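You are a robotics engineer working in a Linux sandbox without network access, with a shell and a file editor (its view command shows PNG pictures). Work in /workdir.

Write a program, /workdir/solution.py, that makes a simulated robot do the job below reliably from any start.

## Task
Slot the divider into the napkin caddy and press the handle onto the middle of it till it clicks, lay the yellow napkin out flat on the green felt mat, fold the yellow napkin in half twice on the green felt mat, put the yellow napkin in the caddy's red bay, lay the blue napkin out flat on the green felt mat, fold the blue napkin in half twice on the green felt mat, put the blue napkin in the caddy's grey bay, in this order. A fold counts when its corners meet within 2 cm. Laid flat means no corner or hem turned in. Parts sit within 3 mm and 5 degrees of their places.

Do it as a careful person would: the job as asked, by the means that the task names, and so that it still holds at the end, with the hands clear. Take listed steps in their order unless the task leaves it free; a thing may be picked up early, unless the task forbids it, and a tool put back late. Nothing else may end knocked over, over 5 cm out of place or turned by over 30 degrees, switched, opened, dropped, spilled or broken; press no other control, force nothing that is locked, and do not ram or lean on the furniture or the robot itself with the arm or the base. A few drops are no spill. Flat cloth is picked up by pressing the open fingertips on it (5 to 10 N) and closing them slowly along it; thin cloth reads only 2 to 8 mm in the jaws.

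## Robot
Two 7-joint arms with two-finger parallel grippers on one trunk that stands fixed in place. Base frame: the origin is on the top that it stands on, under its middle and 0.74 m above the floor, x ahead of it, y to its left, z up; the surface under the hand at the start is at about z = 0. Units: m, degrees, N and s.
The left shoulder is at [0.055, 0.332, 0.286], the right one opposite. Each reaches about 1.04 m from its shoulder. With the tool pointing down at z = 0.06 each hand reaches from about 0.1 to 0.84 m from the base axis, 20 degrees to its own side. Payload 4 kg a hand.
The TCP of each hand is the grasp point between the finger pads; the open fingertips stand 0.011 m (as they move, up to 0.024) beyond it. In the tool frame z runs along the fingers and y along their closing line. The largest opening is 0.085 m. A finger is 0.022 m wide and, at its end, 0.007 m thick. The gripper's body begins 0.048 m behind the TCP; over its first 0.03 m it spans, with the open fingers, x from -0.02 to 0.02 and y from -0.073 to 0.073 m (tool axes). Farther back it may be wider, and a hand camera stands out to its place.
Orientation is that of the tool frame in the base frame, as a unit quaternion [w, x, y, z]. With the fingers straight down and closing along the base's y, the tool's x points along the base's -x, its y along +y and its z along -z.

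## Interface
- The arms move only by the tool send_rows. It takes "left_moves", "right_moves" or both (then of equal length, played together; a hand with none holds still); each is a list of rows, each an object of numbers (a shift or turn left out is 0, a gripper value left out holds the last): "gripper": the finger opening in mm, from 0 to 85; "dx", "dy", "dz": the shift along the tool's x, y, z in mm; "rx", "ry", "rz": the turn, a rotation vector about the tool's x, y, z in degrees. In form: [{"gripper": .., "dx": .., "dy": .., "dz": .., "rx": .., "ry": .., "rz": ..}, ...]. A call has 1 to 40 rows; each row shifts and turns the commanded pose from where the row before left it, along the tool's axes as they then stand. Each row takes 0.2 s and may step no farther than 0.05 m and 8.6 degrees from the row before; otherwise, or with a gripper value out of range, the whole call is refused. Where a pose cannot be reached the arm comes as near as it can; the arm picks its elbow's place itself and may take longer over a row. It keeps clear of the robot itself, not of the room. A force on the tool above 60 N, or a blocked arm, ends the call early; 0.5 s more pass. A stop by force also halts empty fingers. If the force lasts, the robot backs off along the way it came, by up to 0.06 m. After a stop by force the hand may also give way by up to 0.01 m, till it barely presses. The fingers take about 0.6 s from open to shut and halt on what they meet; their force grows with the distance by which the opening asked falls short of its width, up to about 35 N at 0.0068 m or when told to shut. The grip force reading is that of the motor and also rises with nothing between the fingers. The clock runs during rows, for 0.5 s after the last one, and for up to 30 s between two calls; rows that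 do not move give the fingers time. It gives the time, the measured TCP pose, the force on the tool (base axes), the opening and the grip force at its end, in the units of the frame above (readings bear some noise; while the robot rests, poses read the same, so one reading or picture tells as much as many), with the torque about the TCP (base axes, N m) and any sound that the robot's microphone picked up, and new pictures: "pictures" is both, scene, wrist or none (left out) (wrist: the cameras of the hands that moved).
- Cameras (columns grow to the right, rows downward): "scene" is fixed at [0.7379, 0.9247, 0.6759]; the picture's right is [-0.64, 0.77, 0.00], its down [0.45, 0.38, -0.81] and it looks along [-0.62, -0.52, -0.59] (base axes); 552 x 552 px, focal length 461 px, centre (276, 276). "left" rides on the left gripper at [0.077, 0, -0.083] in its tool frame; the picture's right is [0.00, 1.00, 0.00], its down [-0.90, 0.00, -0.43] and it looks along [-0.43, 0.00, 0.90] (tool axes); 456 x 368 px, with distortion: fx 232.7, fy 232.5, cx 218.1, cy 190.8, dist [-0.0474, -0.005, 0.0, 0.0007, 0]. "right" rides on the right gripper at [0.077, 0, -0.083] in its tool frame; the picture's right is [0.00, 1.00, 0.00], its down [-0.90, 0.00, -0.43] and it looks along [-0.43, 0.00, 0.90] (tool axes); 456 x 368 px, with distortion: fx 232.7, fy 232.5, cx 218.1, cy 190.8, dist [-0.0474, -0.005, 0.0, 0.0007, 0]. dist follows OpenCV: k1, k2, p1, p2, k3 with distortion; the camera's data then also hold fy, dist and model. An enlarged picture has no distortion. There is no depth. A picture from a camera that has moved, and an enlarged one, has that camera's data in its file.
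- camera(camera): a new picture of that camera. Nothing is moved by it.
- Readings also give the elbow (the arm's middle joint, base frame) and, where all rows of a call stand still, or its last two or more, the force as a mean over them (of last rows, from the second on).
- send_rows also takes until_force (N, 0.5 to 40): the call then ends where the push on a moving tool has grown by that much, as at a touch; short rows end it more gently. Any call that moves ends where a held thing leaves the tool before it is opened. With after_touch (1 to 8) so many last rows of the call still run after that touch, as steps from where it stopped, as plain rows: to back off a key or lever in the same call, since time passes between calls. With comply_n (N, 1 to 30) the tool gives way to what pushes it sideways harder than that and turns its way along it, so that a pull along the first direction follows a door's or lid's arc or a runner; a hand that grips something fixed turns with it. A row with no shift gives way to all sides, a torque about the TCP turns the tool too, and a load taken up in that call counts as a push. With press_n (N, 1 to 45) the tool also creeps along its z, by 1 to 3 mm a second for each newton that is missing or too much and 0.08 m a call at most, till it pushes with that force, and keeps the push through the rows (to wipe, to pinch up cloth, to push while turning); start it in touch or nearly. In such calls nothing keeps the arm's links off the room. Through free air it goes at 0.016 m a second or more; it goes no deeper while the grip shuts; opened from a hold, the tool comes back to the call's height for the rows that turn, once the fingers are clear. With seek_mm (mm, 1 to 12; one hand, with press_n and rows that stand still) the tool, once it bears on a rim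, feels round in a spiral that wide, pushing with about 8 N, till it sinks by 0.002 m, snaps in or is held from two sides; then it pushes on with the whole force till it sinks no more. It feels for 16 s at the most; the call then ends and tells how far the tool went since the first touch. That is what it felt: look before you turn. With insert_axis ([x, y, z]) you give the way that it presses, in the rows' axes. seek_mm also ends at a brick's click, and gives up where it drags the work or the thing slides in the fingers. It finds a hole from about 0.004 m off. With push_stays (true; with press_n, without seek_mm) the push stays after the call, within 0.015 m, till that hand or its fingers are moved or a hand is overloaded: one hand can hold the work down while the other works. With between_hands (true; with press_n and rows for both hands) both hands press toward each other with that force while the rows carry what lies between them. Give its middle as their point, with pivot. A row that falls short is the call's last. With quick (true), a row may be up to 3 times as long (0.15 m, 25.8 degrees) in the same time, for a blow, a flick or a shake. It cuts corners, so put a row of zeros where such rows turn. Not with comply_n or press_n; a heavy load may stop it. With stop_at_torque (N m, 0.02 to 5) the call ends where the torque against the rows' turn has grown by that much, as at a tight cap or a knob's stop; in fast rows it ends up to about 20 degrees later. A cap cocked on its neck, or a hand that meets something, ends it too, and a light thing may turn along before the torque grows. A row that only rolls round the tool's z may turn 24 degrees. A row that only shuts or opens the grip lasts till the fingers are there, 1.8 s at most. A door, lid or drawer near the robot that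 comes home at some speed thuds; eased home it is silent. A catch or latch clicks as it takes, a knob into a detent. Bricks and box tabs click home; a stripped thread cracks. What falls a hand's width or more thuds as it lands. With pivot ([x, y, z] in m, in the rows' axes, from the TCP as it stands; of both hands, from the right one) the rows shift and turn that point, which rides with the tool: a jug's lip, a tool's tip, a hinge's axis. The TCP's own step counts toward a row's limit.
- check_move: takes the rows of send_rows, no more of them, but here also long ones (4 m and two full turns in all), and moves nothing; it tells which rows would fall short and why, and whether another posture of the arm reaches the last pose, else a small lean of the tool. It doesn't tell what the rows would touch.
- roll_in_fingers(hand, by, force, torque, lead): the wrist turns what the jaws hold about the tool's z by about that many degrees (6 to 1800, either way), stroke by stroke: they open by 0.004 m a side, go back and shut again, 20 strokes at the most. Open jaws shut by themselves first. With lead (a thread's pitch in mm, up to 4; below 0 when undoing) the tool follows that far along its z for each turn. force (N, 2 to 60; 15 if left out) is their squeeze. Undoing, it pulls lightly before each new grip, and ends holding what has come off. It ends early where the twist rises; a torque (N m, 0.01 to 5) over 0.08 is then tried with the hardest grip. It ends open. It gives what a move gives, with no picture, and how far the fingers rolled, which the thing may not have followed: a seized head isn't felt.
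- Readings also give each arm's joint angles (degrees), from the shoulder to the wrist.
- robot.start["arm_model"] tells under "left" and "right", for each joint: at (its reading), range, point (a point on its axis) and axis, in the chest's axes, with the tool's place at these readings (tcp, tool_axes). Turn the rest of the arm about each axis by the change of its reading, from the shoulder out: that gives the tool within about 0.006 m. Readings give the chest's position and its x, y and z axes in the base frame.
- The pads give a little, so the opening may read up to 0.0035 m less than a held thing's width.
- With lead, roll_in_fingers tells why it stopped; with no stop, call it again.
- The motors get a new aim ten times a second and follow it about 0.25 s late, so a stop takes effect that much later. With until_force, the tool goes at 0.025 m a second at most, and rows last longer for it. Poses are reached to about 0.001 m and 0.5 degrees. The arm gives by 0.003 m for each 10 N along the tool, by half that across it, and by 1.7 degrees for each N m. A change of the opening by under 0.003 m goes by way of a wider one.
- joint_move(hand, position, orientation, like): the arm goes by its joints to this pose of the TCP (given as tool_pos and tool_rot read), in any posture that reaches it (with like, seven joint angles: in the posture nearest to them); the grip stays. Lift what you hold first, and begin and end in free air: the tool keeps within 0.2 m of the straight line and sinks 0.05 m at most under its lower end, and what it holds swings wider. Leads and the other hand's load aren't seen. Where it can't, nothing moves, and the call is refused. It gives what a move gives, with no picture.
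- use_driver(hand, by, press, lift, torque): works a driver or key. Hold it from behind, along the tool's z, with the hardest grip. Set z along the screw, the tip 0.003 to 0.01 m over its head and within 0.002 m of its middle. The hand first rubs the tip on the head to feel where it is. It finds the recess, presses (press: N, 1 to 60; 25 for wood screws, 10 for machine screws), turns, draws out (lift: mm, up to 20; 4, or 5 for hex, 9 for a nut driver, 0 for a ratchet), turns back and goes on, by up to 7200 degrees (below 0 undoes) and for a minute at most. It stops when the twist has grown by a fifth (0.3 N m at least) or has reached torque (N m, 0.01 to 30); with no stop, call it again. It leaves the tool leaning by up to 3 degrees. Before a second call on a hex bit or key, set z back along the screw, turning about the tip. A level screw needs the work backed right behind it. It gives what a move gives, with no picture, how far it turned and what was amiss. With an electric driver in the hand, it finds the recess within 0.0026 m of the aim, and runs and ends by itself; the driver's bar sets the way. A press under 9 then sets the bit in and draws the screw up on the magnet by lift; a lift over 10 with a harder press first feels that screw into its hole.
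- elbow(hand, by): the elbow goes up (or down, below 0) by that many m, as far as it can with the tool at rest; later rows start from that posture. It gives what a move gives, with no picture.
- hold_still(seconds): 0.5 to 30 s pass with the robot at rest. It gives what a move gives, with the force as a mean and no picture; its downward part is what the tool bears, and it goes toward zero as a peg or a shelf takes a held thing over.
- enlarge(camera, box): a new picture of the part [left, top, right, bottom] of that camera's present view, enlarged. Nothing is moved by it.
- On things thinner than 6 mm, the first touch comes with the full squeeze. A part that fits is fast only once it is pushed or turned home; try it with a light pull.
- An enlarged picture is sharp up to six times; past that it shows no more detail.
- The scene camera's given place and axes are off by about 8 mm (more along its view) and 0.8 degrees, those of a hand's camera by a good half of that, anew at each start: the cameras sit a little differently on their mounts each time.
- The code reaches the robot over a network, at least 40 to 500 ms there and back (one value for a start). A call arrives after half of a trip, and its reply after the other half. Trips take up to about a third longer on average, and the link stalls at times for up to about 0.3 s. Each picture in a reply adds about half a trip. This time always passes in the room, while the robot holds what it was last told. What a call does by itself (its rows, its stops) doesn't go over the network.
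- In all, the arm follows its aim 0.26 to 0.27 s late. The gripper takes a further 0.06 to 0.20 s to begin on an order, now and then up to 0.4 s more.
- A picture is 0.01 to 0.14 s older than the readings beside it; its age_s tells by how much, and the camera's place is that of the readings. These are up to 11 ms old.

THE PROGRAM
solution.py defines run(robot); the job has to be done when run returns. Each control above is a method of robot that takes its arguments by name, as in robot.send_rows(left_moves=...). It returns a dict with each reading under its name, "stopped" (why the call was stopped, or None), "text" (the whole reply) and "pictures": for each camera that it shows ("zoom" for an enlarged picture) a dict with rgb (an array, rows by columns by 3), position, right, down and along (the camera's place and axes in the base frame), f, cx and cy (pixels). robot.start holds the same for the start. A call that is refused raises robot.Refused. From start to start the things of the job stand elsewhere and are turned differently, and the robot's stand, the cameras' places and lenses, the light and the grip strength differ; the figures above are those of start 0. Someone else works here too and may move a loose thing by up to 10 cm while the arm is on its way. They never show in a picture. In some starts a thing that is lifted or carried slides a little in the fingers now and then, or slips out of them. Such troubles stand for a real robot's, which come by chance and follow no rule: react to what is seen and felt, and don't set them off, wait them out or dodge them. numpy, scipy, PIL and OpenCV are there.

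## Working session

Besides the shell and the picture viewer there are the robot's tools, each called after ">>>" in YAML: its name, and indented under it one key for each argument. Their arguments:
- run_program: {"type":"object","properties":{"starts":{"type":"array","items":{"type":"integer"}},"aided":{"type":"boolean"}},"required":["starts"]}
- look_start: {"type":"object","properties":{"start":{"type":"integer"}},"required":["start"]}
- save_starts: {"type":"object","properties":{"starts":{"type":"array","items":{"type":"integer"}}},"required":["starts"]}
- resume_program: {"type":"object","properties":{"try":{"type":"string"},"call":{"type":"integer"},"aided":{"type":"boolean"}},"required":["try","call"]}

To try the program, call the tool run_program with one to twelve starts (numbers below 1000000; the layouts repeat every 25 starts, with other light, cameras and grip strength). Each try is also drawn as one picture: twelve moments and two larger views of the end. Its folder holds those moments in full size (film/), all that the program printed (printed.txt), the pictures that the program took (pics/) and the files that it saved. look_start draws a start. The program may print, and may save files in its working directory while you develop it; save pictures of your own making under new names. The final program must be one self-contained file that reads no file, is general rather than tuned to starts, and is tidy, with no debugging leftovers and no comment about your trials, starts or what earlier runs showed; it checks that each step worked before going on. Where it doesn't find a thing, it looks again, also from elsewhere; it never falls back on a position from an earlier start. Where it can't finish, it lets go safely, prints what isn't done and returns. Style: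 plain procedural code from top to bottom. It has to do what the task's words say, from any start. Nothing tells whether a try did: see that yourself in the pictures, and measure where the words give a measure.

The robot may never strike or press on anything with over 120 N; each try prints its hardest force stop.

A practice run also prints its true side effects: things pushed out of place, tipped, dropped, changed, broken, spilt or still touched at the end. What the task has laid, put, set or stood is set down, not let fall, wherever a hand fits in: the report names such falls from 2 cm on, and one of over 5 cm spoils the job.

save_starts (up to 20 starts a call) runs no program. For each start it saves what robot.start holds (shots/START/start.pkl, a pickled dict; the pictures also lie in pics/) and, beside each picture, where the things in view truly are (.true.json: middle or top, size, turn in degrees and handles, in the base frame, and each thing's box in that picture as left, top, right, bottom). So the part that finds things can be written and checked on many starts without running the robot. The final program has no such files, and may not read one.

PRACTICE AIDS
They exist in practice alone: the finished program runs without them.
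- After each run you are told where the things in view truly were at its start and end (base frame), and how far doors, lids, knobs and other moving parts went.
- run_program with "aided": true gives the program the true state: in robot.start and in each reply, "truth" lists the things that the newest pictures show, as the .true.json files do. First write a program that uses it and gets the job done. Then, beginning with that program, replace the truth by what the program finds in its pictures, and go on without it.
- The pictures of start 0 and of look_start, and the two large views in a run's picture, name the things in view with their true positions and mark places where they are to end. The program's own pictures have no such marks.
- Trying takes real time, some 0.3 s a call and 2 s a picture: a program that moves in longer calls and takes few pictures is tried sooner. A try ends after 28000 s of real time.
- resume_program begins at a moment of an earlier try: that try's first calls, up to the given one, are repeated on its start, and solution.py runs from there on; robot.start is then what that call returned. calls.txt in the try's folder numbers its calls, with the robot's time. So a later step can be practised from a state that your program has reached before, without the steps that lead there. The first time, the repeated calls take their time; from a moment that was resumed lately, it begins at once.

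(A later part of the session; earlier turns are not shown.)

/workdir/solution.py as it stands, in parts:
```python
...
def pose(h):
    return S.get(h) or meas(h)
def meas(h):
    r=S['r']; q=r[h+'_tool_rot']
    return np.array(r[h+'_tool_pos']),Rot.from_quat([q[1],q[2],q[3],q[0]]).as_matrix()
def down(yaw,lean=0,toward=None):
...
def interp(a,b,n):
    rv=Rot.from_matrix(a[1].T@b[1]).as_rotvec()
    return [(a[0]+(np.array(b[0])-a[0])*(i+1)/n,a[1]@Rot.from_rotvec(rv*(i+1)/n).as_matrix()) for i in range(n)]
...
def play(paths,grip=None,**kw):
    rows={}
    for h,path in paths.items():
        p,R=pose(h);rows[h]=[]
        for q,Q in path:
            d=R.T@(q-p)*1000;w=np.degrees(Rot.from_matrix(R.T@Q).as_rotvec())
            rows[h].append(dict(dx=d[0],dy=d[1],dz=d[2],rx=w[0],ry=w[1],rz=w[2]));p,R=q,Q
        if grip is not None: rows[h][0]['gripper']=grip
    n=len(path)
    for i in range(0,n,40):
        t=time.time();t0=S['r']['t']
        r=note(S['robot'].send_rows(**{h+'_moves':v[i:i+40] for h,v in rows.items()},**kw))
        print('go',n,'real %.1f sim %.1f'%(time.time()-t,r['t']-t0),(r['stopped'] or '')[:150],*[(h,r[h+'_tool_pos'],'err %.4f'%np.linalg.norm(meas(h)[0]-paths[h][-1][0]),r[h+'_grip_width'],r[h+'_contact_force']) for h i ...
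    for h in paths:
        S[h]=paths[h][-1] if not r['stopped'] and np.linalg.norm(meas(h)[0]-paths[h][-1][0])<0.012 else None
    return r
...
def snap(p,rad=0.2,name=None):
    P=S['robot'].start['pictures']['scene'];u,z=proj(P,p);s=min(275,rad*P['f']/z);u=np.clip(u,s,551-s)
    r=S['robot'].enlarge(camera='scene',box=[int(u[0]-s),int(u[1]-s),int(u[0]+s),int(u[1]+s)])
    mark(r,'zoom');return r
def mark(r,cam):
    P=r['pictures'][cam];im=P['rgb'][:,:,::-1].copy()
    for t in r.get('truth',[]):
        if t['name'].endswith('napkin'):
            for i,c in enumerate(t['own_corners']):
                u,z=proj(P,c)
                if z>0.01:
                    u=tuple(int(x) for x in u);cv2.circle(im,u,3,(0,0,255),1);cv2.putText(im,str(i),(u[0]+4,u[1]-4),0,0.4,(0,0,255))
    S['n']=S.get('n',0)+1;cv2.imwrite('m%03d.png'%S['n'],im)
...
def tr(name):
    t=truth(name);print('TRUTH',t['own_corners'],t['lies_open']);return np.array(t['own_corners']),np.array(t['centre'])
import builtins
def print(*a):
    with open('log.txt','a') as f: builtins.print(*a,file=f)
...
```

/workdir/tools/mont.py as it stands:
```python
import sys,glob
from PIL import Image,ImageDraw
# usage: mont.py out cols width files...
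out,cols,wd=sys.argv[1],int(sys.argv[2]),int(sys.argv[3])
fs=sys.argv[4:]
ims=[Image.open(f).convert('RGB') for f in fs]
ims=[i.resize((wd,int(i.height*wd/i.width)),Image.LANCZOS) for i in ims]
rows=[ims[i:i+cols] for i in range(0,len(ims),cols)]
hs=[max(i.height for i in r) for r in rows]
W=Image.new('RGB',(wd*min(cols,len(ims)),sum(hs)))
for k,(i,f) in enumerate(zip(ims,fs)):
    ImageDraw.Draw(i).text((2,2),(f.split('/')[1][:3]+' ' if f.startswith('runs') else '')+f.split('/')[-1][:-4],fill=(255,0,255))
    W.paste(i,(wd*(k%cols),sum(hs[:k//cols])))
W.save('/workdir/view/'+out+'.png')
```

```bash
cd /workdir; cat > src/10_core.py <<'E'
"""Assemble the napkin caddy, then spread, fold and stow the yellow and the blue napkin.

Lengths are in m and angles in degrees, in the robot's base frame. A hand's "stance" is
[x, y, z, yaw, lean_x, lean_y]: the place of its shut fingertips, the heading of its camera side,
and how far the fingers lean from straight down toward x and y. A "pose" is (TCP, rotation matrix).
"""
import cv2
import numpy as np
from scipy import ndimage
from scipy.optimize import least_squares
from scipy.spatial.transform import Rotation

HANDS = ("left", "right")
OTHER = {"left": "right", "right": "left"}
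UPPER_ARM, FOREARM, WRIST_TO_TCP, TCP_TO_TIP = 0.4208, 0.3143, 0.3095, 0.024
CAMERA_AT = np.array([0.077, 0.0, -0.083])
CAMERA_AXES = np.array([[0, 1, 0], [-0.903, 0, -0.4296], [-0.4296, 0, 0.903]])
REST = {"left": np.array([0.25, 0.62, 0.22, 0, 0, 0]), "right": np.array([0.32, -0.02, 0.22, 60, 0, 0])}
# Balls that cover a hand: x, y, z in the tool frame, and radius.
HAND_BALLS = np.array([
    [0, 0, 0.005, 0.022], [0, 0.02, -0.02, 0.026], [0, -0.02, -0.02, 0.026],
    [0, 0.042, -0.057, 0.028], [0, -0.042, -0.057, 0.028], [0, 0, -0.11, 0.046], [-0.032, 0, -0.09, 0.03],
    [0.079, 0, -0.089, 0.027], [0.06, 0.025, -0.14, 0.029], [0.06, -0.025, -0.14, 0.029],
    [0, 0, -0.16, 0.043], [0, 0, -0.21, 0.043], [0, 0, -0.26, 0.048], [0, 0, -0.31, 0.058]])
UP = np.array([0.0, 0.0, 1.0])

# The robot, its last reply, the poses it was last told, and what has been measured so far.
STATE = {}


class Setback(Exception):
    """A step did not work out; the caller looks again or gives up."""


# ---------------------------------------------------------------- geometry

def unit(vector):
    return np.asarray(vector, float) / max(np.linalg.norm(vector), 1e-12)


def heading(vector):
    return float(np.degrees(np.arctan2(vector[1], vector[0])))


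def toward(angle):
    return np.array([np.cos(np.radians(angle)), np.sin(np.radians(angle))])


def wrap(angle, period=360):
    return (angle + period / 2) % period - period / 2


def turn(axes, angles):
    return Rotation.from_euler(axes, angles, degrees=True).as_matrix()


def stance(xy, z, yaw, lean=(0, 0)):
    return np.array([xy[0], xy[1], z, yaw, lean[0], lean[1]], float)


def at_height(s, z):
    return np.r_[s[:2], z, s[3:]]


def pose_of(stances):
    s = np.asarray(stances, float)
    zero = np.zeros(s.shape[:-1])
    lean = Rotation.from_rotvec(np.stack([s[..., 5], -s[..., 4], zero], -1), degrees=True)
    yaw = Rotation.from_rotvec(np.stack([zero, zero, s[..., 3]], -1), degrees=True)
    rot = (lean * yaw).as_matrix() * [1, -1, -1]
    return s[..., :3] - TCP_TO_TIP * rot[..., 2], rot


def stance_of(pose):
    pos, rot = pose
    lean = unit(rot[:2, 2]) * np.degrees(np.arccos(np.clip(-rot[2, 2], -1, 1)))
    upright = Rotation.from_rotvec([-lean[1], lean[0], 0], degrees=True).as_matrix() @ rot
    return np.r_[pos + TCP_TO_TIP * rot[:, 2], heading(upright[:, 0]), lean]


# ---------------------------------------------------------------- model of the arms

def solve_arm(hand, pos, rot):
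    """Elbow-up joint angles (without the third joint), elbows and wrists for arrays of poses."""
    shoulder = STATE["shoulder"][hand]
    wrist = pos - WRIST_TO_TCP * rot[:, :, 2]
    w = wrist - shoulder
    azimuth = np.arctan2(w[:, 1], w[:, 0])
    bend = np.arccos(np.clip(((w ** 2).sum(1) - UPPER_ARM ** 2 - FOREARM ** 2) / (2 * UPPER_ARM * FOREARM), -1, 1))
    pitch = (np.arctan2(np.hypot(w[:, 0], w[:, 1]), w[:, 2])
             - np.arctan2(FOREARM * np.sin(bend), UPPER_ARM + FOREARM * np.cos(bend)))
    elbow = shoulder + UPPER_ARM * np.c_[np.sin(pitch) * np.cos(azimuth), np.sin(pitch) * np.sin(azimuth), np.cos(pitch)]
    m = Rotation.from_euler("ZY", np.c_[azimuth, pitch + bend]).inv().as_matrix() @ rot * [-1, -1, 1]
    joints = np.c_[azimuth, pitch, bend, np.arctan2(m[:, 1, 2], m[:, 0, 2]),
                   np.arccos(np.clip(m[:, 2, 2], -1, 1)), np.arctan2(m[:, 2, 1], -m[:, 2, 0])]
    return np.degrees(joints), elbow, wrist


def poses_of_joints(hand, joints):
    upper = turn("ZY", joints[:, :2])
    fore = turn("ZY", np.c_[joints[:, 0], joints[:, 1] + joints[:, 2]])
    rot = fore @ turn("ZYZ", joints[:, 3:]) * [-1, -1, 1]
    reach = UPPER_ARM * upper[:, :, 2] + FOREARM * fore[:, :, 2] + WRIST_TO_TCP * rot[:, :, 2]
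    return STATE["shoulder"][hand] + reach, rot


def joints_at(hand, pose):
    return solve_arm(hand, pose[0][None], pose[1][None])[0][0]


def arm_body(hand, pos, rot):
    """For arrays of poses: the balls that cover the arm (centres, radii), its ease, and its joint angles.

    Ease is the least margin to a joint's end, the robot's columns, the table and the caddy:
    below 0 a pose is out of the question, from 1 on it is comfortable.
    """
    pos, rot = np.reshape(pos, (-1, 3)), np.reshape(rot, (-1, 3, 3))
    q, elbow, wrist = solve_arm(hand, pos, rot)
    shoulder = STATE["shoulder"][hand]
    grip = pos[:, None] + np.einsum("nij,kj->nki", rot, HAND_BALLS[:, :3])
    links = [wrist + (elbow - wrist) * k for k in (0.2, 0.4, 0.6, 0.8, 1)]
    links += [elbow + (shoulder - elbow) * k for k in (0.2, 0.4, 0.6, 0.8)]
    centres = np.concatenate([grip, np.stack(links, 1)], 1)
    radii = np.r_[HAND_BALLS[:, 3], 0.05, 0.05, 0.05, 0.058, 0.068, 0.058, 0.055, 0.055, 0.06]
    outer, size = centres[:, :-5], radii[:-5]
    posts = [(s[:2], low, high, r) for s in STATE["shoulder"].values() for low, high, r in ((0, 0.3, 0.047), (0.27, 0.3, 0.066))]
    posts += [((0, 0), 0, 0.09, 0.05), ((-0.01, 0), 0, 2, 0.035)]
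    gap = np.full(len(pos), 1.0)
    for xy, low, high, radius in posts:
        beyond = outer[..., 2] - np.clip(outer[..., 2], low, high)
        gap = np.minimum(gap, (np.hypot(np.linalg.norm(outer[..., :2] - xy, axis=2), beyond) - size - radius).min(1))
    room = (outer[:, 3:, 2] - size[3:]).min(1)
    for middle, axes, half in STATE["obstacles"]:
        outside = np.maximum(np.abs((outer - middle) @ axes) - half, 0)
        room = np.minimum(room, (np.linalg.norm(outside, axis=2) - size).min(1))
    ease = np.min([(143 - q[:, 2]) / 6, (q[:, 2] - 18) / 20, (135 - abs(q[:, 3])) / 40, (q[:, 4] - 9) / 12,
                   (113 - q[:, 4]) / 10, (168 - abs(q[:, 5])) / 25, (165 - abs(q[:, 0])) / 10,
                   (np.linalg.norm((wrist - shoulder)[:, :2], axis=1) - 0.14) / 0.06,
                   (gap - 0.008) / 0.02, (room - 0.002) / 0.01], 0)
    return centres, radii, ease, q


def gap_between(body, other):
    return (np.linalg.norm(body[0][:, :, None] - other[0][:, None], axis=3) - body[1][:, None] - other[1]).min((1, 2))


def ease_of(tracks):
    """The least ease along tracks of poses that are played together; a hand without a track holds still."""
    bodies = {hand: arm_body(hand, *tracks.get(hand, STATE["aim"][hand])) for hand in HANDS}
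    if any(np.abs(np.diff(bodies[hand][3], axis=0)).max(initial=0) > 90 for hand in tracks):
        return -1.0
    margins = [bodies[hand][2] for hand in tracks] + [(gap_between(*bodies.values()) - 0.008) / 0.025]
    # A track may begin in a tight spot as long as it gets no tighter.
    return min(m.min() if m[0] > 0.1 or len(m) == 1 else m.min() - m[0] + 0.1 for m in margins)


# ---------------------------------------------------------------- moving

def measured(hand):
    w, x, y, z = STATE["reply"][hand + "_tool_rot"]
    return np.array(STATE["reply"][hand + "_tool_pos"]), Rotation.from_quat([x, y, z, w]).as_matrix()


def opening(hand):
    return STATE["reply"][hand + "_grip_width"]


def force_on(hand):
    return np.array(STATE["reply"].get(hand + "_mean force", STATE["reply"][hand + "_contact_force"]))


def present(hand, near_yaw=0.0):
    s = stance_of(STATE["aim"][hand])
    s[3] = near_yaw + wrap(s[3] - near_yaw)
    return s


def send(rows, **options):
    """Send rows ({hand: list}) and take the hands' aims from where they are afterwards."""
    STATE["reply"] = STATE["robot"].send_rows(**{hand + "_moves": rows[hand] for hand in rows}, **options)
    for hand in rows:
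        STATE["aim"][hand] = measured(hand)
    return STATE["reply"]["stopped"]


def set_grip(hands, mm, wait=1):
    send({hand: [{"gripper": float(mm)}] + [{"dz": 0.0}] * wait for hand in hands})


def pause(hands, count=3):
    send({hand: [{"dz": 0.0}] * count for hand in hands})


def play(tracks, step=0.04, grip=None, settle=2, **options):
    """Follow finely sampled tracks of poses, easing in and out. Gives True if a touch ended the move."""
    cost = np.max([np.maximum(np.linalg.norm(np.diff(pos, axis=0), axis=1) / step,
                              Rotation.from_matrix(rot[:-1].transpose(0, 2, 1) @ rot[1:]).magnitude() / np.radians(7.5))
                   for pos, rot in tracks.values()], 0)
    progress = np.r_[0, np.cumsum(cost + 1e-9)]
    ramp = [0.25, 0.6] if step > 0.006 else []
    speeds = np.array(ramp + [1.0] * int(max(1, np.ceil(progress[-1] - 2 * sum(ramp)))) + ramp[::-1])
    marks = np.interp(np.cumsum(speeds) / speeds.sum() * progress[-1], progress, np.arange(len(progress)))
    rows = {}
    for hand, (pos, rot) in tracks.items():
        p, r = STATE["aim"][hand]
        rows[hand] = []
        for mark in marks:
            i = min(int(mark), len(pos) - 2)
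            p_next = pos[i] + (mark - i) * (pos[i + 1] - pos[i])
            r_next = rot[i] @ (Rotation.from_matrix(rot[i].T @ rot[i + 1]) ** (mark - i)).as_matrix()
            change = np.r_[r.T @ (p_next - p) * 1000, Rotation.from_matrix(r.T @ r_next).as_rotvec(degrees=True)]
            rows[hand].append(dict(zip(("dx", "dy", "dz", "rx", "ry", "rz"), change.tolist())))
            p, r = p_next, r_next
        rows[hand] += [{"dz": 0.0}] * settle
        if grip is not None:
            rows[hand][0]["gripper"] = float(grip)
    for first in range(0, len(marks) + settle, 40):
        stopped = send({hand: rows[hand][first:first + 40] for hand in rows}, **options)
        if stopped and "until_force" in options and "as much as was asked" in stopped:
            return True
        if stopped:
            raise Setback(stopped)
    for hand, (pos, rot) in tracks.items():
        if np.linalg.norm(measured(hand)[0] - pos[-1]) > 0.015:
            raise Setback(f"the {hand} hand fell short of its aim")
        if not settle:
            STATE["aim"][hand] = pos[-1], rot[-1]
    return False


def track_through(stances, samples=12):
    stances = np.array(stances)
    marks = np.linspace(0, len(stances) - 1, samples * (len(stances) - 1) + 1)
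    return pose_of(np.stack([np.interp(marks, np.arange(len(stances)), column) for column in stances.T], 1))


def move(ways, **options):
    """Go in straight lines through stances ({hand: list}), both hands in step."""
    return play({hand: track_through([present(hand, way[0][3]), *way]) for hand, way in ways.items()}, **options)


def shift(hands, offset, **options):
    return move({hand: [present(hand) + np.r_[offset, 0, 0, 0]] for hand in hands}, **options)


def travel(goals, **options):
    """Bring hands to stances through free air, by the joints, on a way that keeps the arms apart."""
    now = {hand: joints_at(hand, STATE["aim"][hand]) for hand in goals}
    end = {hand: joints_at(hand, pose_of(goals[hand])) for hand in goals}
    floor = {hand: min(present(hand)[2], goals[hand][2], 0.11) - 0.012 for hand in goals}
    routes = {}
    for hand in goals:
        a, b, rest = now[hand], end[hand], joints_at(hand, pose_of(REST[hand]))
        a_high, b_high = (joints_at(hand, pose_of(at_height(s, max(s[2], 0.17)))) for s in (present(hand), goals[hand]))
        routes[hand] = []
        for way in ([a, b], [a, a_high, b_high, b], [a, a_high, b_high, b, b, b, b], [a, a, a, a, a_high, b_high, b],
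                    [a, a_high, rest, b_high, b], [a, a_high, rest, rest, rest, b_high, b]):
            marks = np.linspace(0, len(way) - 1, 97)
            track = poses_of_joints(hand, np.stack([np.interp(marks, range(len(way)), j) for j in np.array(way).T], 1))
            if (track[0][:, 2] + TCP_TO_TIP * track[1][:, 2, 2]).min() > floor[hand]:
                routes[hand].append(track)
    best, best_ease = None, 0.0
    for choice in sorted(np.ndindex(*[len(r) for r in routes.values()]), key=sum):
        tracks = {hand: routes[hand][i] for hand, i in zip(routes, choice)}
        ease = min(ease_of(tracks), 0.6)
        if ease > best_ease + (0.1 if best else 0):
            best, best_ease = tracks, ease
        if best_ease >= 0.5:
            break
    if best is None:
        raise Setback("no clear way for the arms")
    play(best, **options)


def easiest(hand, stances, costs, other=None):
    """The stance that is cheapest and comfortable, with the other hand where it is or at the given stance."""
    body = arm_body(hand, *pose_of(stances))
    other_pose = STATE["aim"][OTHER[hand]] if other is None else pose_of(other)
    ease = np.minimum(body[2], (gap_between(body, arm_body(OTHER[hand], *other_pose)) - 0.008) / 0.025)
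    way = np.abs(body[3] - joints_at(hand, STATE["aim"][hand])).max(1)
    total = np.where(ease > 0.1, np.array(costs) + 2 * np.maximum(1 - ease, 0) + way / 300, np.inf)
    if not np.isfinite(total.min()):
        raise Setback(f"out of the {hand} hand's reach")
    return np.array(stances[int(total.argmin())])


E
cat > src/20_vision.py <<'E'
# ---------------------------------------------------------------- seeing

MAT_TOP = 0.003
# Colours as ranges of log(red / green) and log(blue / green).
COLOURS = {
    "yellow": ((0.05, 0.45), (-2.5, -0.68)), "blue": ((-0.75, -0.1), (0.1, 0.7)),
    "felt": ((-0.45, -0.11), (-0.36, -0.06)), "table": ((-0.07, 0.18), (-0.3, -0.02)),
    "red": ((0.58, 1.3), (-0.4, 0.1)), "wood": ((0.18, 0.58), (-0.85, -0.38))}


def view_of(picture, camera):
    """A picture with its camera's data; for a hand's camera also the pixels that the fingers leave free."""
    view = {"camera": camera, "rgb": np.ascontiguousarray(picture["rgb"]), "given_pos": np.array(picture["position"]),
            "given_axes": np.array([picture["right"], picture["down"], picture["along"]]),
            "f": np.array([picture["f"], picture.get("fy", picture["f"])]),
            "centre": np.array([picture["cx"], picture["cy"]]) - 0.5, "dist": np.array(picture.get("dist", [0.0] * 5))}
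    view["pos"], view["axes"] = mounted(view, STATE["mount"][camera])
    view["free"] = np.ones(view["rgb"].shape[:2], np.uint8)
    if camera in HANDS:
        rot = view["given_axes"].T @ CAMERA_AXES
        view["tool"] = view["given_pos"] - rot @ CAMERA_AT, rot
        jaw = opening(camera) / 2
        end = TCP_TO_TIP + 0.002 - 0.013 * (jaw / 0.0425) ** 2
        boxes = [(0.013, (jaw - 0.002, jaw + 0.016), (-0.03, end)), (0.021, (jaw - 0.002, jaw + 0.036), (-0.04, end - 0.036)),
                 (0.021, (0, 0.075), (-0.07, -0.045))]
        for side in (1, -1):
            for half, ys, zs in boxes:
                box = np.array([[x, side * y, z] for x in (-half, half) for y in ys for z in zs])
                outline = project(dict(view, dist=np.zeros(5)), view["tool"][0] + box @ rot.T)
                cv2.fillConvexPoly(view["free"], cv2.convexHull(outline.round().astype(np.int32)), 0)
    return view


def mounted(view, error):
    """A camera's place and axes, corrected by its mounting error (shift and turn in its own axes)."""
    axes = view["given_axes"]
    return view["given_pos"] + error[:3] @ axes, Rotation.from_rotvec(error[3:]).as_matrix() @ axes


def project(view, points):
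    local = (np.asarray(points) - view["pos"]) @ view["axes"].T
    xy = np.clip(local[..., :2] / np.maximum(local[..., 2:], 1e-3), -1.8, 1.8)
    k1, k2, p1, p2, _ = view["dist"]
    x, y, r2 = xy[..., 0], xy[..., 1], np.minimum((xy ** 2).sum(-1), 3)
    radial = 1 + k1 * r2 + k2 * r2 ** 2
    bent = np.stack([x * radial + 2 * p1 * x * y + p2 * (r2 + 2 * x * x), y * radial + p1 * (r2 + 2 * y * y) + 2 * p2 * x * y], -1)
    return bent * view["f"] + view["centre"]


def rays(view, pixels):
    xy = ((np.reshape(pixels, (-1, 1, 2)) - view["centre"]) / view["f"]).astype(float)
    xy = cv2.undistortPoints(xy, np.eye(3), view["dist"])[:, 0]
    return np.c_[xy, np.ones(len(xy))] @ view["axes"]


def on_level(view, pixels, z):
    d = rays(view, pixels)
    return view["pos"] + d * ((z - view["pos"][2]) / d[:, 2])[:, None]


def sample(view, points):
    """The colours at a two-dimensional array of points in the room, and which of them are in sight."""
    pixels = project(view, points).astype(np.float32)
    rgb = cv2.remap(view["rgb"].astype(np.float32), pixels, None, cv2.INTER_LINEAR, borderMode=cv2.BORDER_REPLICATE)
    return rgb, cv2.remap(view["free"], pixels, None, cv2.INTER_NEAREST) > 0


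def level_grid(middle, half, z, cell):
    ticks = np.arange(-half, half, cell)
    return np.stack(np.broadcast_arrays(middle[0] + ticks[None], middle[1] + ticks[:, None], z), -1)


def chroma(rgb):
    log = np.log(np.asarray(rgb, np.float32) + 4)
    return log[..., 0] - log[..., 1], log[..., 2] - log[..., 1]


def coloured(rgb, name):
    (red, blue), (reds, blues) = chroma(rgb), COLOURS[name]
    return (red > reds[0]) & (red < reds[1]) & (blue > blues[0]) & (blue < blues[1]) & (np.max(rgb, -1) > 16)


def disc(radius):
    return cv2.getStructuringElement(cv2.MORPH_ELLIPSE, (2 * radius + 1, 2 * radius + 1))


def opened(mask, radius):
    return cv2.morphologyEx(mask.astype(np.uint8), cv2.MORPH_OPEN, disc(radius)) > 0


def closed(mask, radius):
    return cv2.morphologyEx(mask.astype(np.uint8), cv2.MORPH_CLOSE, disc(radius)) > 0


def largest(mask):
    labels, count = ndimage.label(mask)
    return labels == 1 + np.argmax(np.bincount(labels.ravel())[1:]) if count else mask


def snapshot(camera):
    view = view_of(STATE["robot"].camera(camera=camera)["pictures"][camera], camera)
    dev_view(view)  # DEV
    return view


def close_up(camera, points):
    """An enlarged picture of the part of a camera's view that holds these points."""
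    lens = STATE["lens"][camera]
    if camera in HANDS:
        pos, rot = measured(camera)
        lens = dict(lens, given_pos=pos + rot @ CAMERA_AT, given_axes=CAMERA_AXES @ rot.T)
    lens["pos"], lens["axes"] = mounted(lens, STATE["mount"][camera])
    size = np.array(lens["rgb"].shape[1::-1])
    pixels = project(lens, np.reshape(points, (-1, 3)))
    low = np.clip(pixels.min(0), 0, size - 40)
    high = np.clip(pixels.max(0), low + 40, size)
    box = [int(v) for v in (*low, *high)]
    view = view_of(STATE["robot"].enlarge(camera=camera, box=box)["pictures"]["zoom"], camera)
    dev_view(view)  # DEV
    return view


def square_round(middle, half, z):
    return np.array([[middle[0] + a * half, middle[1] + b * half, z] for a in (-1, 1) for b in (-1, 1)])


def viewpoint(hand, target, height, yaw=None, other=None):
    """A stance from which the hand's camera looks down on a point from about this height, past its fingers."""
    stances, costs = [], []
    for heading_ in range(-180, 180, 15):
        for slant, side in [(0, 0)] + [(s, a) for s in (8, 16, 26, 38) for a in range(0, 360, 45)]:
            s = stance((0, 0), 0, heading_, 11 * toward(heading_) + slant * toward(side))
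            stances.append(s)
            costs.append(slant / 12 + (0 if yaw is None else abs(wrap(heading_ - yaw)) / 20))
    stances = np.array(stances)
    pos, rot = pose_of(stances)
    sight = rot @ [-np.sin(np.radians(11)), 0, np.cos(np.radians(11))]
    stances[:, :3] = np.r_[target[:2], 0] - height * sight - (pos + rot @ CAMERA_AT)
    return easiest(hand, stances, np.where(stances[:, 2] > 0.09, costs, np.inf), other)


def find_edge(view, start, end, outward, reach, is_edge, count=30):
    """Pixels on a colour step near the line from start to end.

    is_edge(inner, outer) tells from the colours on both sides whether a step is the wanted one.
    """
    points = np.linspace(start, end, count)
    pixels = project(view, points)
    along = project(view, points + 0.001 * unit(end - start)) - pixels
    across = along[:, ::-1] * [1, -1] / np.maximum(np.linalg.norm(along, axis=1), 1e-9)[:, None]
    across *= np.sign(((project(view, points + 0.001 * outward) - pixels) * across).sum(1))[:, None]
    span = reach * view["f"][0] / np.linalg.norm(points[count // 2] - view["pos"]) + 4
    ticks = np.arange(-span, span, 0.25)
    grid = (pixels[:, None] + ticks[None, :, None] * across[:, None]).astype(np.float32)
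    rgb = cv2.remap(cv2.GaussianBlur(view["rgb"].astype(np.float32), (0, 0), 0.7), grid, None, cv2.INTER_LINEAR)
    free = ndimage.minimum_filter1d(cv2.remap(view["free"], grid, None, cv2.INTER_NEAREST), 29, axis=1)[:, 12:-12]
    slope = np.linalg.norm(rgb[:, 14:-10] - rgb[:, 10:-14], axis=2)
    peak = (slope >= ndimage.maximum_filter1d(slope, 13, axis=1)) & is_edge(rgb[:, :-24], rgb[:, 24:]) & (free > 0)
    found = []
    for i in range(count):
        k = int(np.argmax(slope[i] * peak[i]))
        if peak[i, k] and 4 <= k < slope.shape[1] - 4:
            weights = np.maximum(slope[i, k - 4:k + 5] - 0.6 * slope[i, k], 0)
            found.append(pixels[i] + across[i] * (weights @ ticks[k + 8:k + 17]) / max(weights.sum(), 1e-9))
    return np.reshape(found, (-1, 2))


def miss(view, pixels, start, end):
    """By how much the rays through these pixels pass the line from start to end, as angles."""
    d = rays(view, pixels)
    return d @ unit(np.cross(start - view["pos"], end - view["pos"])) / np.linalg.norm(d, axis=1)


# ---------------------------------------------------------------- the mat, and calibration on its edges

def mat_edges(mat, eye):
    """The four lines (start, end, outward) that bound the mat as it is seen from a point."""
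    middle, axes = np.r_[mat[:2], 0], turn("z", mat[2])
    edges = []
    for axis, sign in ((0, 1), (0, -1), (1, 1), (1, -1)):
        outward, along = sign * axes[:, axis], axes[:, 1 - axis] * (mat[4 - axis] / 2 - 0.008)
        centre = middle + outward * mat[3 + axis] / 2
        centre[2] = 0 if (eye - centre) @ outward > 0 else MAT_TOP
        edges.append((centre - along, centre + along, outward))
    return edges


def rough_mat(view):
    """Middle, turn and size of the mat from one picture."""
    grid = level_grid((0.2, 0.35), 0.6, MAT_TOP, 0.004)
    rgb, seen = sample(view, grid)
    felt = largest(opened(coloured(cv2.blur(rgb, (3, 3)), "felt") & seen, 4))
    if felt.sum() * 0.004 ** 2 < 0.05:
        return None
    middle, size, angle = cv2.minAreaRect((grid[felt][:, :2] * 1000).astype(np.float32))
    size = size if abs(wrap(angle, 180)) < 45 else size[::-1]
    return np.array([middle[0] / 1000, middle[1] / 1000, wrap(angle, 90), size[0] / 1000, size[1] / 1000])


def fit_mat_and_mounts(views, mat):
    """Adjust the mat and the three cameras' mounting errors until all pictures agree on the mat's edges."""
    cameras = list(STATE["mount"])
    spread = np.concatenate([[0.008] * 3 + [0.014] * 3 if c == "scene" else [0.004] * 3 + [0.008] * 3 for c in cameras])

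    def felt_to_table(inner, outer):
        return coloured(inner, "felt") & coloured(outer, "table") & (outer.sum(-1) > 1.5 * inner.sum(-1))

    def adopt(x):
        STATE["mount"] = dict(zip(cameras, (x[5:] * spread).reshape(-1, 6)))
        for view in views:
            view["pos"], view["axes"] = mounted(view, STATE["mount"][view["camera"]])

    def residuals(x):
        adopt(x)
        misses = [miss(view, pixels, *mat_edges(x[:5], view["pos"])[k][:2]) * view["f"][0] for view, k, pixels in seen]
        return np.r_[np.concatenate(misses), 0.3 * x[5:]]

    x = np.r_[mat, np.zeros(len(spread))]
    for reach in (0.04, 0.012, 0.005):
        seen = [(view, k, find_edge(view, *edge, reach, felt_to_table, 40))
                for view in views for k, edge in enumerate(mat_edges(x[:5], view["pos"]))]
        seen = [entry for entry in seen if len(entry[2]) > 5]
        if len(seen) < 8:
            raise Setback("the mat's edges are not in sight")
        fit = least_squares(residuals, x, loss="soft_l1", f_scale=0.4, x_scale=[0.003, 0.003, 1, 0.003, 0.003] + [1] * len(spread), max_nfev=25)
        x = fit.x
        adopt(x)
    dev_log("mat", x[:5], "rms", np.sqrt(np.mean(fit.fun ** 2)), len(seen), STATE["mount"])  # DEV
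    return x[:5]


def survey():
    """Find the mat and calibrate the cameras on it."""
    mat = rough_mat(STATE["lens"]["scene"])
    travel(REST, grip=85)
    views = [snapshot("scene")]
    if mat is None:
        mat = rough_mat(views[0])
    if mat is None:
        travel({"left": viewpoint("left", (0.27, 0.4), 0.5)})
        mat = rough_mat(snapshot("left"))
    if mat is None:
        raise Setback("the green mat is not in sight")
    for hand, looks in (("right", ((0.42, 150, 0, 0), (0.36, 70, 0, 0), (0.3, -20, 0.06, -0.06))),
                        ("left", ((0.46, -90, 0, 0), (0.28, -45, 0.1, 0.08), (0.4, 20, 0.05, 0), (0.27, 120, 0.1, 0.1), (0.42, 170, 0.03, 0.05)))):
        for height, yaw, dx, dy in looks:
            travel({hand: viewpoint(hand, mat[:2] + (dx, dy), height, yaw, REST[OTHER[hand]]), OTHER[hand]: REST[OTHER[hand]]}, settle=4)
            views.append(snapshot(hand))
    STATE["mat"] = fit_mat_and_mounts(views, mat)


def begin(robot):
    start = robot.start
    STATE.clear()
    STATE.update(robot=robot, reply=start, obstacles=[], mount={c: np.zeros(6) for c in (*HANDS, "scene")})
    STATE["shoulder"] = {hand: np.r_[start["arm_model"][hand]["point"][0][:2], 0] + start["chest position"] for hand in HANDS}
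    STATE["aim"] = {hand: measured(hand) for hand in HANDS}
    STATE["lens"] = {camera: view_of(picture, camera) for camera, picture in start["pictures"].items()}


E
cat > src/90_dev.py <<'E'
# ---------------------------------------------------------------- DEV
import pickle, os, time, traceback, sys
np.set_printoptions(precision=4, suppress=True, linewidth=220)
DEV = {"n": 0, "calls": 0, "truth": {}, "t0": time.time()}
def dev_log(*a):
    if DEV.get("offline"):
        if DEV["offline"] > 1: print(*a)
        return
    with open("log.txt", "a") as f: print("[%d %.0fs]" % (DEV["calls"], STATE["reply"]["t"]), *[round(float(x), 4) if isinstance(x, (float, np.floating)) else x for x in a], file=f)
def dev_view(view):
    DEV["n"] += 1
    view["id"] = "%03d_%s_%s" % (DEV["calls"], view["camera"], sys._getframe(2).f_code.co_name)
    view["truth"] = dict(DEV["truth"]); view["mat"] = STATE.get("mat"); view["caddy"] = STATE.get("caddy")
    os.makedirs("v", exist_ok=True)
    pickle.dump(view, open("v/%s.pkl" % view["id"], "wb"))
def dev_img(name, rgb):
    if DEV.get("offline"): DEV["img"] = rgb; return
    os.makedirs("d", exist_ok=True)
    cv2.imwrite("d/%03d_%s.png" % (DEV["calls"], name), np.clip(rgb, 0, 255).astype(np.uint8)[:, :, ::-1])
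def dev_snap(name, p, half=0.2, camera="scene"):
    p = np.r_[p, 0][:3]
    v = close_up(camera, [p + half * np.array(d) for d in np.r_[np.eye(3), -np.eye(3)]])
    im = v["rgb"].copy()
    for n, t in DEV["truth"].items():
        if n.endswith("napkin"):
            for i, u in enumerate(project(v, t["own_corners"]).astype(int)):
                cv2.circle(im, tuple(map(int, u)), 3, (255, 0, 0), 1); cv2.putText(im, str(i), (int(u[0]) + 4, int(u[1]) - 4), 0, 0.45, (255, 0, 0))
    dev_img(name, im)
def dev_truth(name, tag=""):
    t = DEV["truth"].get(name)
    if t:
        dev_log("TRUTH", tag, name, *[t[k] for k in ("own_corners", "lies_open", "top_z", "centre", "yaw", "tilt") if k in t])
    return t
def dev_mark(tag):
    dev_log("MARK", tag, "real", round(time.time() - DEV["t0"]))
    pickle.dump({k: v for k, v in STATE.items() if k != "robot"}, open("state_%03d.pkl" % DEV["calls"], "wb"))
class DevRobot:
    def __init__(self, robot):
        self.r = robot; self.start = robot.start; self.Refused = robot.Refused
        DEV["truth"].update({t["name"]: t for t in robot.start.get("truth", [])})
    def __getattr__(self, name):
        def call(**kw):
            r = getattr(self.r, name)(**kw); DEV["calls"] += 1
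            DEV["truth"].update({t["name"]: t for t in r.get("truth", [])})
            if "t" in r:
                hs = [h for h in HANDS if h + "_moves" in kw or kw.get("hand") == h]
                st = [f.name for f in traceback.extract_stack()[:-1] if f.filename.endswith("solution.py") and f.name not in ("send", "play", "run")]
                extra = {k: r[k] for k in r if not k.startswith(("left_", "right_", "chest", "stopped")) and "allow" not in k and k not in ("text", "t", "truth", "pictures")}
                with open("calls.log", "a") as f:
                    print(DEV["calls"], r["t"], ">".join(st[-3:]), [len(v) for k, v in kw.items() if k.endswith("moves")][:1], {k: v for k, v in kw.items() if not k.endswith("moves")} or "",
                          *["%s %s w%.1f F%s" % (h[0].upper(), r[h + "_tool_pos"], 1000 * r[h + "_grip_width"], r.get(h + "_mean force", r[h + "_contact_force"])) for h in hs], (r["stopped"] or "")[:110], extra or "", file=f)
            return r
        return call
def dev_resume(robot):
    """Restore the state that was saved at the moment this run resumes from."""
    import glob
    if robot.start.get("t", 1) == 0: return False
    for f in sorted(glob.glob("/workdir/runs/*/state_*.pkl"), reverse=True):
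        s = pickle.load(open(f, "rb"))
        if abs(s["reply"]["t"] - robot.start["t"]) < 0.35 and all(np.allclose(s["reply"][h + "_tool_pos"], robot.start[h + "_tool_pos"], atol=0.002) for h in HANDS):
            STATE.update(s); STATE.update(robot=robot, reply=robot.start); DEV["calls"] = int(f[-7:-4]); dev_log("RESUMED", f); return True
    raise SystemExit("no state")
E
cat > tools/build.py <<'E'
import sys,glob,re
# build.py dev [main file] | final
parts=sorted(glob.glob('/workdir/src/[1-8]*.py'))
s=''.join(open(p).read() for p in parts)
if sys.argv[1]=='final':
    s=''.join(l for l in s.splitlines(True) if not l.rstrip().endswith('# DEV')).rstrip()+'\n'
else:
    s+=open('/workdir/src/90_dev.py').read()
    open('/workdir/tools/sol.py','w').write(s)
    if len(sys.argv)>2: s+=open(sys.argv[2]).read()
compile(s,'s','exec')
if sys.argv[1]!='lib': open('/workdir/solution.py','w').write(s)
E
mkdir -p exp; cat > exp/e1.py <<'E'
def run(robot):
    robot=DevRobot(robot);begin(robot)
    t=time.process_time();survey();dev_log('cpu',time.process_time()-t);dev_log(DEV['truth']['green felt mat'])
    travel(REST);dev_mark('surveyed')
    for k in range(2):
        s=REST['right']+[0,0.2*(1-k),-0.1*(1-k),0,0,0]
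        move({'right':[s]},settle=0)
        for i in range(4):
            dev_log('settle',stance_of(measured('right'))-s);pause(['right'],1)
E
python3 tools/build.py dev exp/e1.py
```

```text
(no output)
```

>>> run_program:
  starts: [8,9,21]
  aided: true

```text
start 8: the program ran to its end; ended at 63 s after 29 calls; force stops 0; side effects: none; picture: runs/011_start8/film.png
truly, at the start (base frame, m): napkin caddy middle [0.253, 0.674, 0.02], turned 91.0 degrees; caddy divider middle [0.168, 0.672, 0.044], turned 91.0 degrees; caddy handle middle [0.343, 0.676, 0.017], turned 101.0 degrees; yellow napkin middle [0.348, 0.108, 0.014], its own corners [[0.34, 0.005, 0.001], [0.413, 0.085, 0.001], [0.273, 0.205, 0.011], [0.293, 0.067, 0.001]], 35% lying open; green felt mat top [0.25, 0.375, 0.003], turned 90.0 degrees; caddy's red bay top [0.344, 0.676, 0.006], turned 91.0 degrees; blue napkin middle [0.126, 0.089, 0.016], its own corners [[0.138, 0.056, 0.001], [0.039, 0.107, 0.007], [0.041, 0.185, 0.016], [0.238, 0.124, 0.001]], 38% lying open; caddy's grey bay top [0.162, 0.672, 0.006], turned 91.0 degrees; teal sock middle [0.27, -0.11, 0.004], its own corners (two of the hem, then the upper outer ends) [[0.413, -0.142, 0.005], [0.276, -0.044, 0.005], [0.119, -0.122, 0.006], [0.147, -0.172, 0.007]], the middle of its top edge [0.299, -0.114, 0.001], 100% lying open; teal sock middle [0.27, -0.215, 0.004], its own corners (two of the hem, then the upper outer ends) [[0.413, -0.247, 0.005], [0.276, -0.149, 0.005], [0.119, -0.227, 0.006], [0.147, -0.277, 0.007]], the middle of its top edge [0.299, -0.219, 0.001], 100% lying open
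truly, at the end (base frame, m): napkin caddy middle [0.253, 0.674, 0.02], turned 91.0 degrees; caddy divider middle [0.168, 0.672, 0.044], turned 91.0 degrees; caddy handle middle [0.343, 0.676, 0.017], turned 101.0 degrees; yellow napkin middle [0.348, 0.108, 0.014], its own corners [[0.34, 0.005, 0.001], [0.413, 0.085, 0.001], [0.273, 0.205, 0.011], [0.293, 0.067, 0.001]], 35% lying open; green felt mat top [0.25, 0.375, 0.003], turned 90.0 degrees; caddy's red bay top [0.344, 0.676, 0.006], turned 91.0 degrees; blue napkin middle [0.126, 0.089, 0.016], its own corners [[0.138, 0.056, 0.001], [0.039, 0.107, 0.007], [0.041, 0.185, 0.016], [0.238, 0.124, 0.001]], 38% lying open; caddy's grey bay top [0.162, 0.672, 0.006], turned 91.0 degrees; teal sock middle [0.27, -0.11, 0.004], its own corners (two of the hem, then the upper outer ends) [[0.413, -0.142, 0.005], [0.276, -0.044, 0.005], [0.119, -0.122, 0.006], [0.147, -0.172, 0.007]], the middle of its top edge [0.299, -0.114, 0.001], 100% lying open; teal sock middle [0.27, -0.215, 0.004], its own corners (two of the hem, then the upper outer ends) [[0.413, -0.247, 0.005], [0.276, -0.149, 0.005], [0.119, -0.227, 0.006], [0.147, -0.277, 0.007]], the middle of its top edge [0.299, -0.219, 0.001], 100% lying open

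start 9: the program ran to its end; ended at 60 s after 29 calls; force stops 0; side effects: none; picture: runs/011_start9/film.png
truly, at the start (base frame, m): napkin caddy middle [0.144, 0.731, 0.02], turned 91.0 degrees; caddy divider middle [0.059, 0.729, 0.044], turned 91.0 degrees; caddy handle middle [0.234, 0.733, 0.017], turned 101.0 degrees; yellow napkin middle [0.332, 0.2, 0.017], its own corners [[0.347, 0.098, 0.001], [0.402, 0.176, 0.001], [0.246, 0.298, 0.006], [0.27, 0.15, 0.001]], 28% lying open; green felt mat top [0.2, 0.425, 0.003], turned 90.0 degrees; caddy's red bay top [0.235, 0.733, 0.006], turned 91.0 degrees; blue napkin middle [0.082, 0.12, 0.016], its own corners [[0.096, 0.099, 0.004], [-0.004, 0.131, 0.008], [0.003, 0.216, 0.001], [0.193, 0.161, 0.001]], 37% lying open; caddy's grey bay top [0.054, 0.729, 0.006], turned 91.0 degrees; teal sock middle [0.22, -0.06, 0.004], its own corners (two of the hem, then the upper outer ends) [[0.363, -0.092, 0.005], [0.226, 0.006, 0.005], [0.069, -0.072, 0.006], [0.097, -0.122, 0.007]], the middle of its top edge [0.249, -0.064, 0.001], 100% lying open; teal sock middle [0.22, -0.165, 0.004], its own corners (two of the hem, then the upper outer ends) [[0.363, -0.197, 0.005], [0.226, -0.099, 0.005], [0.069, -0.177, 0.006], [0.097, -0.227, 0.007]], the middle of its top edge [0.249, -0.169, 0.001], 100% lying open
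truly, at the end (base frame, m): napkin caddy middle [0.144, 0.731, 0.02], turned 91.0 degrees; caddy divider middle [0.059, 0.729, 0.044], turned 91.0 degrees; caddy handle middle [0.234, 0.733, 0.017], turned 101.0 degrees; yellow napkin middle [0.332, 0.2, 0.017], its own corners [[0.347, 0.098, 0.001], [0.402, 0.176, 0.001], [0.246, 0.298, 0.006], [0.27, 0.15, 0.001]], 28% lying open; green felt mat top [0.2, 0.425, 0.003], turned 90.0 degrees; caddy's red bay top [0.235, 0.733, 0.006], turned 91.0 degrees; blue napkin middle [0.082, 0.12, 0.016], its own corners [[0.096, 0.099, 0.004], [-0.004, 0.131, 0.008], [0.003, 0.216, 0.001], [0.193, 0.161, 0.001]], 37% lying open; caddy's grey bay top [0.054, 0.729, 0.006], turned 91.0 degrees; teal sock middle [0.22, -0.06, 0.004], its own corners (two of the hem, then the upper outer ends) [[0.363, -0.092, 0.005], [0.226, 0.006, 0.005], [0.069, -0.072, 0.006], [0.097, -0.122, 0.007]], the middle of its top edge [0.249, -0.064, 0.001], 100% lying open; teal sock middle [0.22, -0.165, 0.004], its own corners (two of the hem, then the upper outer ends) [[0.363, -0.197, 0.005], [0.226, -0.099, 0.005], [0.069, -0.177, 0.006], [0.097, -0.227, 0.007]], the middle of its top edge [0.249, -0.169, 0.001], 100% lying open

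start 21: the program ran to its end; ended at 58 s after 29 calls; force stops 0; side effects: none; picture: runs/011_start21/film.png
truly, at the start (base frame, m): napkin caddy middle [0.238, 0.724, 0.02], turned 91.0 degrees; caddy divider middle [0.153, 0.722, 0.044], turned 91.0 degrees; caddy handle middle [0.328, 0.725, 0.017], turned 101.0 degrees; yellow napkin middle [0.391, 0.218, 0.02], its own corners [[0.366, 0.123, 0.001], [0.416, 0.196, 0.001], [0.331, 0.312, 0.006], [0.36, 0.178, 0.001]], 26% lying open; green felt mat top [0.25, 0.425, 0.003], turned 90.0 degrees; caddy's red bay top [0.328, 0.725, 0.006], turned 91.0 degrees; blue napkin middle [0.153, 0.113, 0.017], its own corners [[0.162, 0.085, 0.004], [0.069, 0.114, 0.029], [0.079, 0.203, 0.001], [0.251, 0.147, 0.001]], 33% lying open; caddy's grey bay top [0.147, 0.722, 0.006], turned 91.0 degrees; teal sock middle [0.27, -0.06, 0.004], its own corners (two of the hem, then the upper outer ends) [[0.413, -0.092, 0.005], [0.276, 0.006, 0.005], [0.119, -0.072, 0.006], [0.147, -0.122, 0.007]], the middle of its top edge [0.299, -0.064, 0.001], 100% lying open; teal sock middle [0.27, -0.165, 0.004], its own corners (two of the hem, then the upper outer ends) [[0.413, -0.197, 0.005], [0.276, -0.099, 0.005], [0.119, -0.177, 0.006], [0.147, -0.227, 0.007]], the middle of its top edge [0.299, -0.169, 0.001], 100% lying open
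truly, at the end (base frame, m): napkin caddy middle [0.238, 0.724, 0.02], turned 91.0 degrees; caddy divider middle [0.153, 0.722, 0.044], turned 91.0 degrees; caddy handle middle [0.328, 0.725, 0.017], turned 101.0 degrees; yellow napkin middle [0.391, 0.218, 0.02], its own corners [[0.366, 0.123, 0.001], [0.416, 0.196, 0.001], [0.331, 0.312, 0.006], [0.36, 0.178, 0.001]], 26% lying open; green felt mat top [0.25, 0.425, 0.003], turned 90.0 degrees; caddy's red bay top [0.328, 0.725, 0.006], turned 91.0 degrees; blue napkin middle [0.153, 0.113, 0.017], its own corners [[0.162, 0.085, 0.004], [0.069, 0.114, 0.029], [0.079, 0.203, 0.001], [0.251, 0.147, 0.001]], 33% lying open; caddy's grey bay top [0.147, 0.722, 0.006], turned 91.0 degrees; teal sock middle [0.27, -0.06, 0.004], its own corners (two of the hem, then the upper outer ends) [[0.413, -0.092, 0.005], [0.276, 0.006, 0.005], [0.119, -0.072, 0.006], [0.147, -0.122, 0.007]], the middle of its top edge [0.299, -0.064, 0.001], 100% lying open; teal sock middle [0.27, -0.165, 0.004], its own corners (two of the hem, then the upper outer ends) [[0.413, -0.197, 0.005], [0.276, -0.099, 0.005], [0.119, -0.177, 0.006], [0.147, -0.227, 0.007]], the middle of its top edge [0.299, -0.169, 0.001], 100% lying open
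```

```bash
cd /workdir; cat runs/011*/log.txt | cut -c1-330; python3 tools/mont.py a 5 320 $(ls runs/011_start9/pics/*.png | grep -v /000_)
```

```text
[18 40s] mat [0.2503 0.4239 0.0139 0.3695 0.3494] rms 0.1069 34 {'left': array([ 0.0001, -0.0012,  0.0026, -0.0014, -0.0048,  0.0049]), 'right': array([-0.0028, -0.0028,  0.0022, -0.0034, -0.0003,  0.    ]), 'scene': array([ 0.006 ,  0.0049,  0.0075, -0.005 , -0.001 ,  0.0024])}
[18 40s] cpu 2.2212
[18 40s] {'name': 'green felt mat', 'top': [0.25, 0.425, 0.003], 'size': [0.346, 0.366], 'yaw': 90.0}
[19 48s] MARK surveyed real 49
[20 50s] settle [ 0.0003 -0.0009  0.0002  0.2572  0.2398  0.2716]
[21 51s] settle [ 0.0003 -0.0009 -0.0001  0.2572  0.2398  0.2716]
[22 51s] settle [ 0.0003 -0.0009 -0.0001  0.2572  0.2398  0.2716]
[23 52s] settle [ 0.0003 -0.0009 -0.0001  0.2572  0.2398  0.2716]
[25 55s] settle [ 0.0021  0.0005 -0.0002 -0.155   0.2978  0.1714]
[26 56s] settle [ 0.0021  0.0006 -0.0012 -0.155   0.2557  0.015 ]
[27 57s] settle [ 0.0021  0.0006 -0.0012 -0.155   0.2557  0.015 ]
[28 58s] settle [ 0.0021  0.0006 -0.0011 -0.155   0.2557  0.015 ]
[18 41s] mat [ 0.2496  0.3752 -0.0001  0.3689  0.3488] rms 0.1047 34 {'left': array([ 0.0015, -0.0024, -0.002 , -0.0013, -0.0016,  0.0056]), 'right': array([-0.0029, -0.0056,  0.0041, -0.0036, -0.0033, -0.0013]), 'scene': array([-0.0012,  0.0081, -0.0178,  0.0083,  0.    ,  0.0076])}
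[18 41s] cpu 2.2282
[18 41s] {'name': 'green felt mat', 'top': [0.25, 0.375, 0.003], 'size': [0.346, 0.366], 'yaw': 90.0}
[19 52s] MARK surveyed real 50
[20 54s] settle [ 0.0003  0.0002 -0.0014  0.0015 -0.1258 -0.4696]
[21 55s] settle [ 0.0005 -0.0001 -0.0011  0.0015 -0.1258 -0.4696]
[22 56s] settle [ 0.0004 -0.0001 -0.0012  0.0015 -0.1258 -0.4696]
[23 57s] settle [ 0.0005 -0.0002 -0.0012  0.0015 -0.1258 -0.4696]
[25 60s] settle [-0.0009  0.0005  0.0001  0.0015  0.1412  0.2138]
[26 61s] settle [-0.0009  0.0009 -0.0002  0.0015  0.0992  0.0573]
[27 62s] settle [-0.0009  0.0009 -0.0002  0.0015  0.0419  0.1565]
[28 62s] settle [-0.0009  0.0009 -0.0001  0.0015  0.0419  0.1565]
[18 41s] mat [0.1997 0.425  0.2021 0.3694 0.3494] rms 0.1202 34 {'left': array([ 0.0028,  0.0042,  0.0043, -0.0059, -0.0032, -0.004 ]), 'right': array([-0.0008, -0.0008,  0.0044,  0.0043,  0.005 , -0.0012]), 'scene': array([ 0.0014, -0.0037, -0.0209,  0.0105,  0.009 ,  0.0005])}
[18 41s] cpu 2.4159
[18 41s] {'name': 'green felt mat', 'top': [0.2, 0.425, 0.003], 'size': [0.346, 0.366], 'yaw': 90.0}
[19 49s] MARK surveyed real 52
[20 51s] settle [-0.0021  0.001   0.002   0.2572 -0.115   0.1982]
[21 52s] settle [-0.0023  0.0008  0.0017  0.2572 -0.0159  0.2557]
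[22 53s] settle [-0.0022  0.0008  0.0018  0.2572 -0.0159  0.2557]
[23 54s] settle [-0.0022  0.0008  0.0017  0.2572 -0.0159  0.2557]
[25 57s] settle [ 0.0013 -0.0007  0.0011 -0.2544 -0.4694  0.1269]
[26 57s] settle [ 0.0009 -0.0007  0.0004 -0.2544 -0.5117 -0.0296]
[27 58s] settle [ 0.0009 -0.0007  0.0004 -0.2544 -0.4123  0.0275]
[28 59s] settle [ 0.0009 -0.0007  0.0004 -0.2544 -0.4123  0.0275]
```

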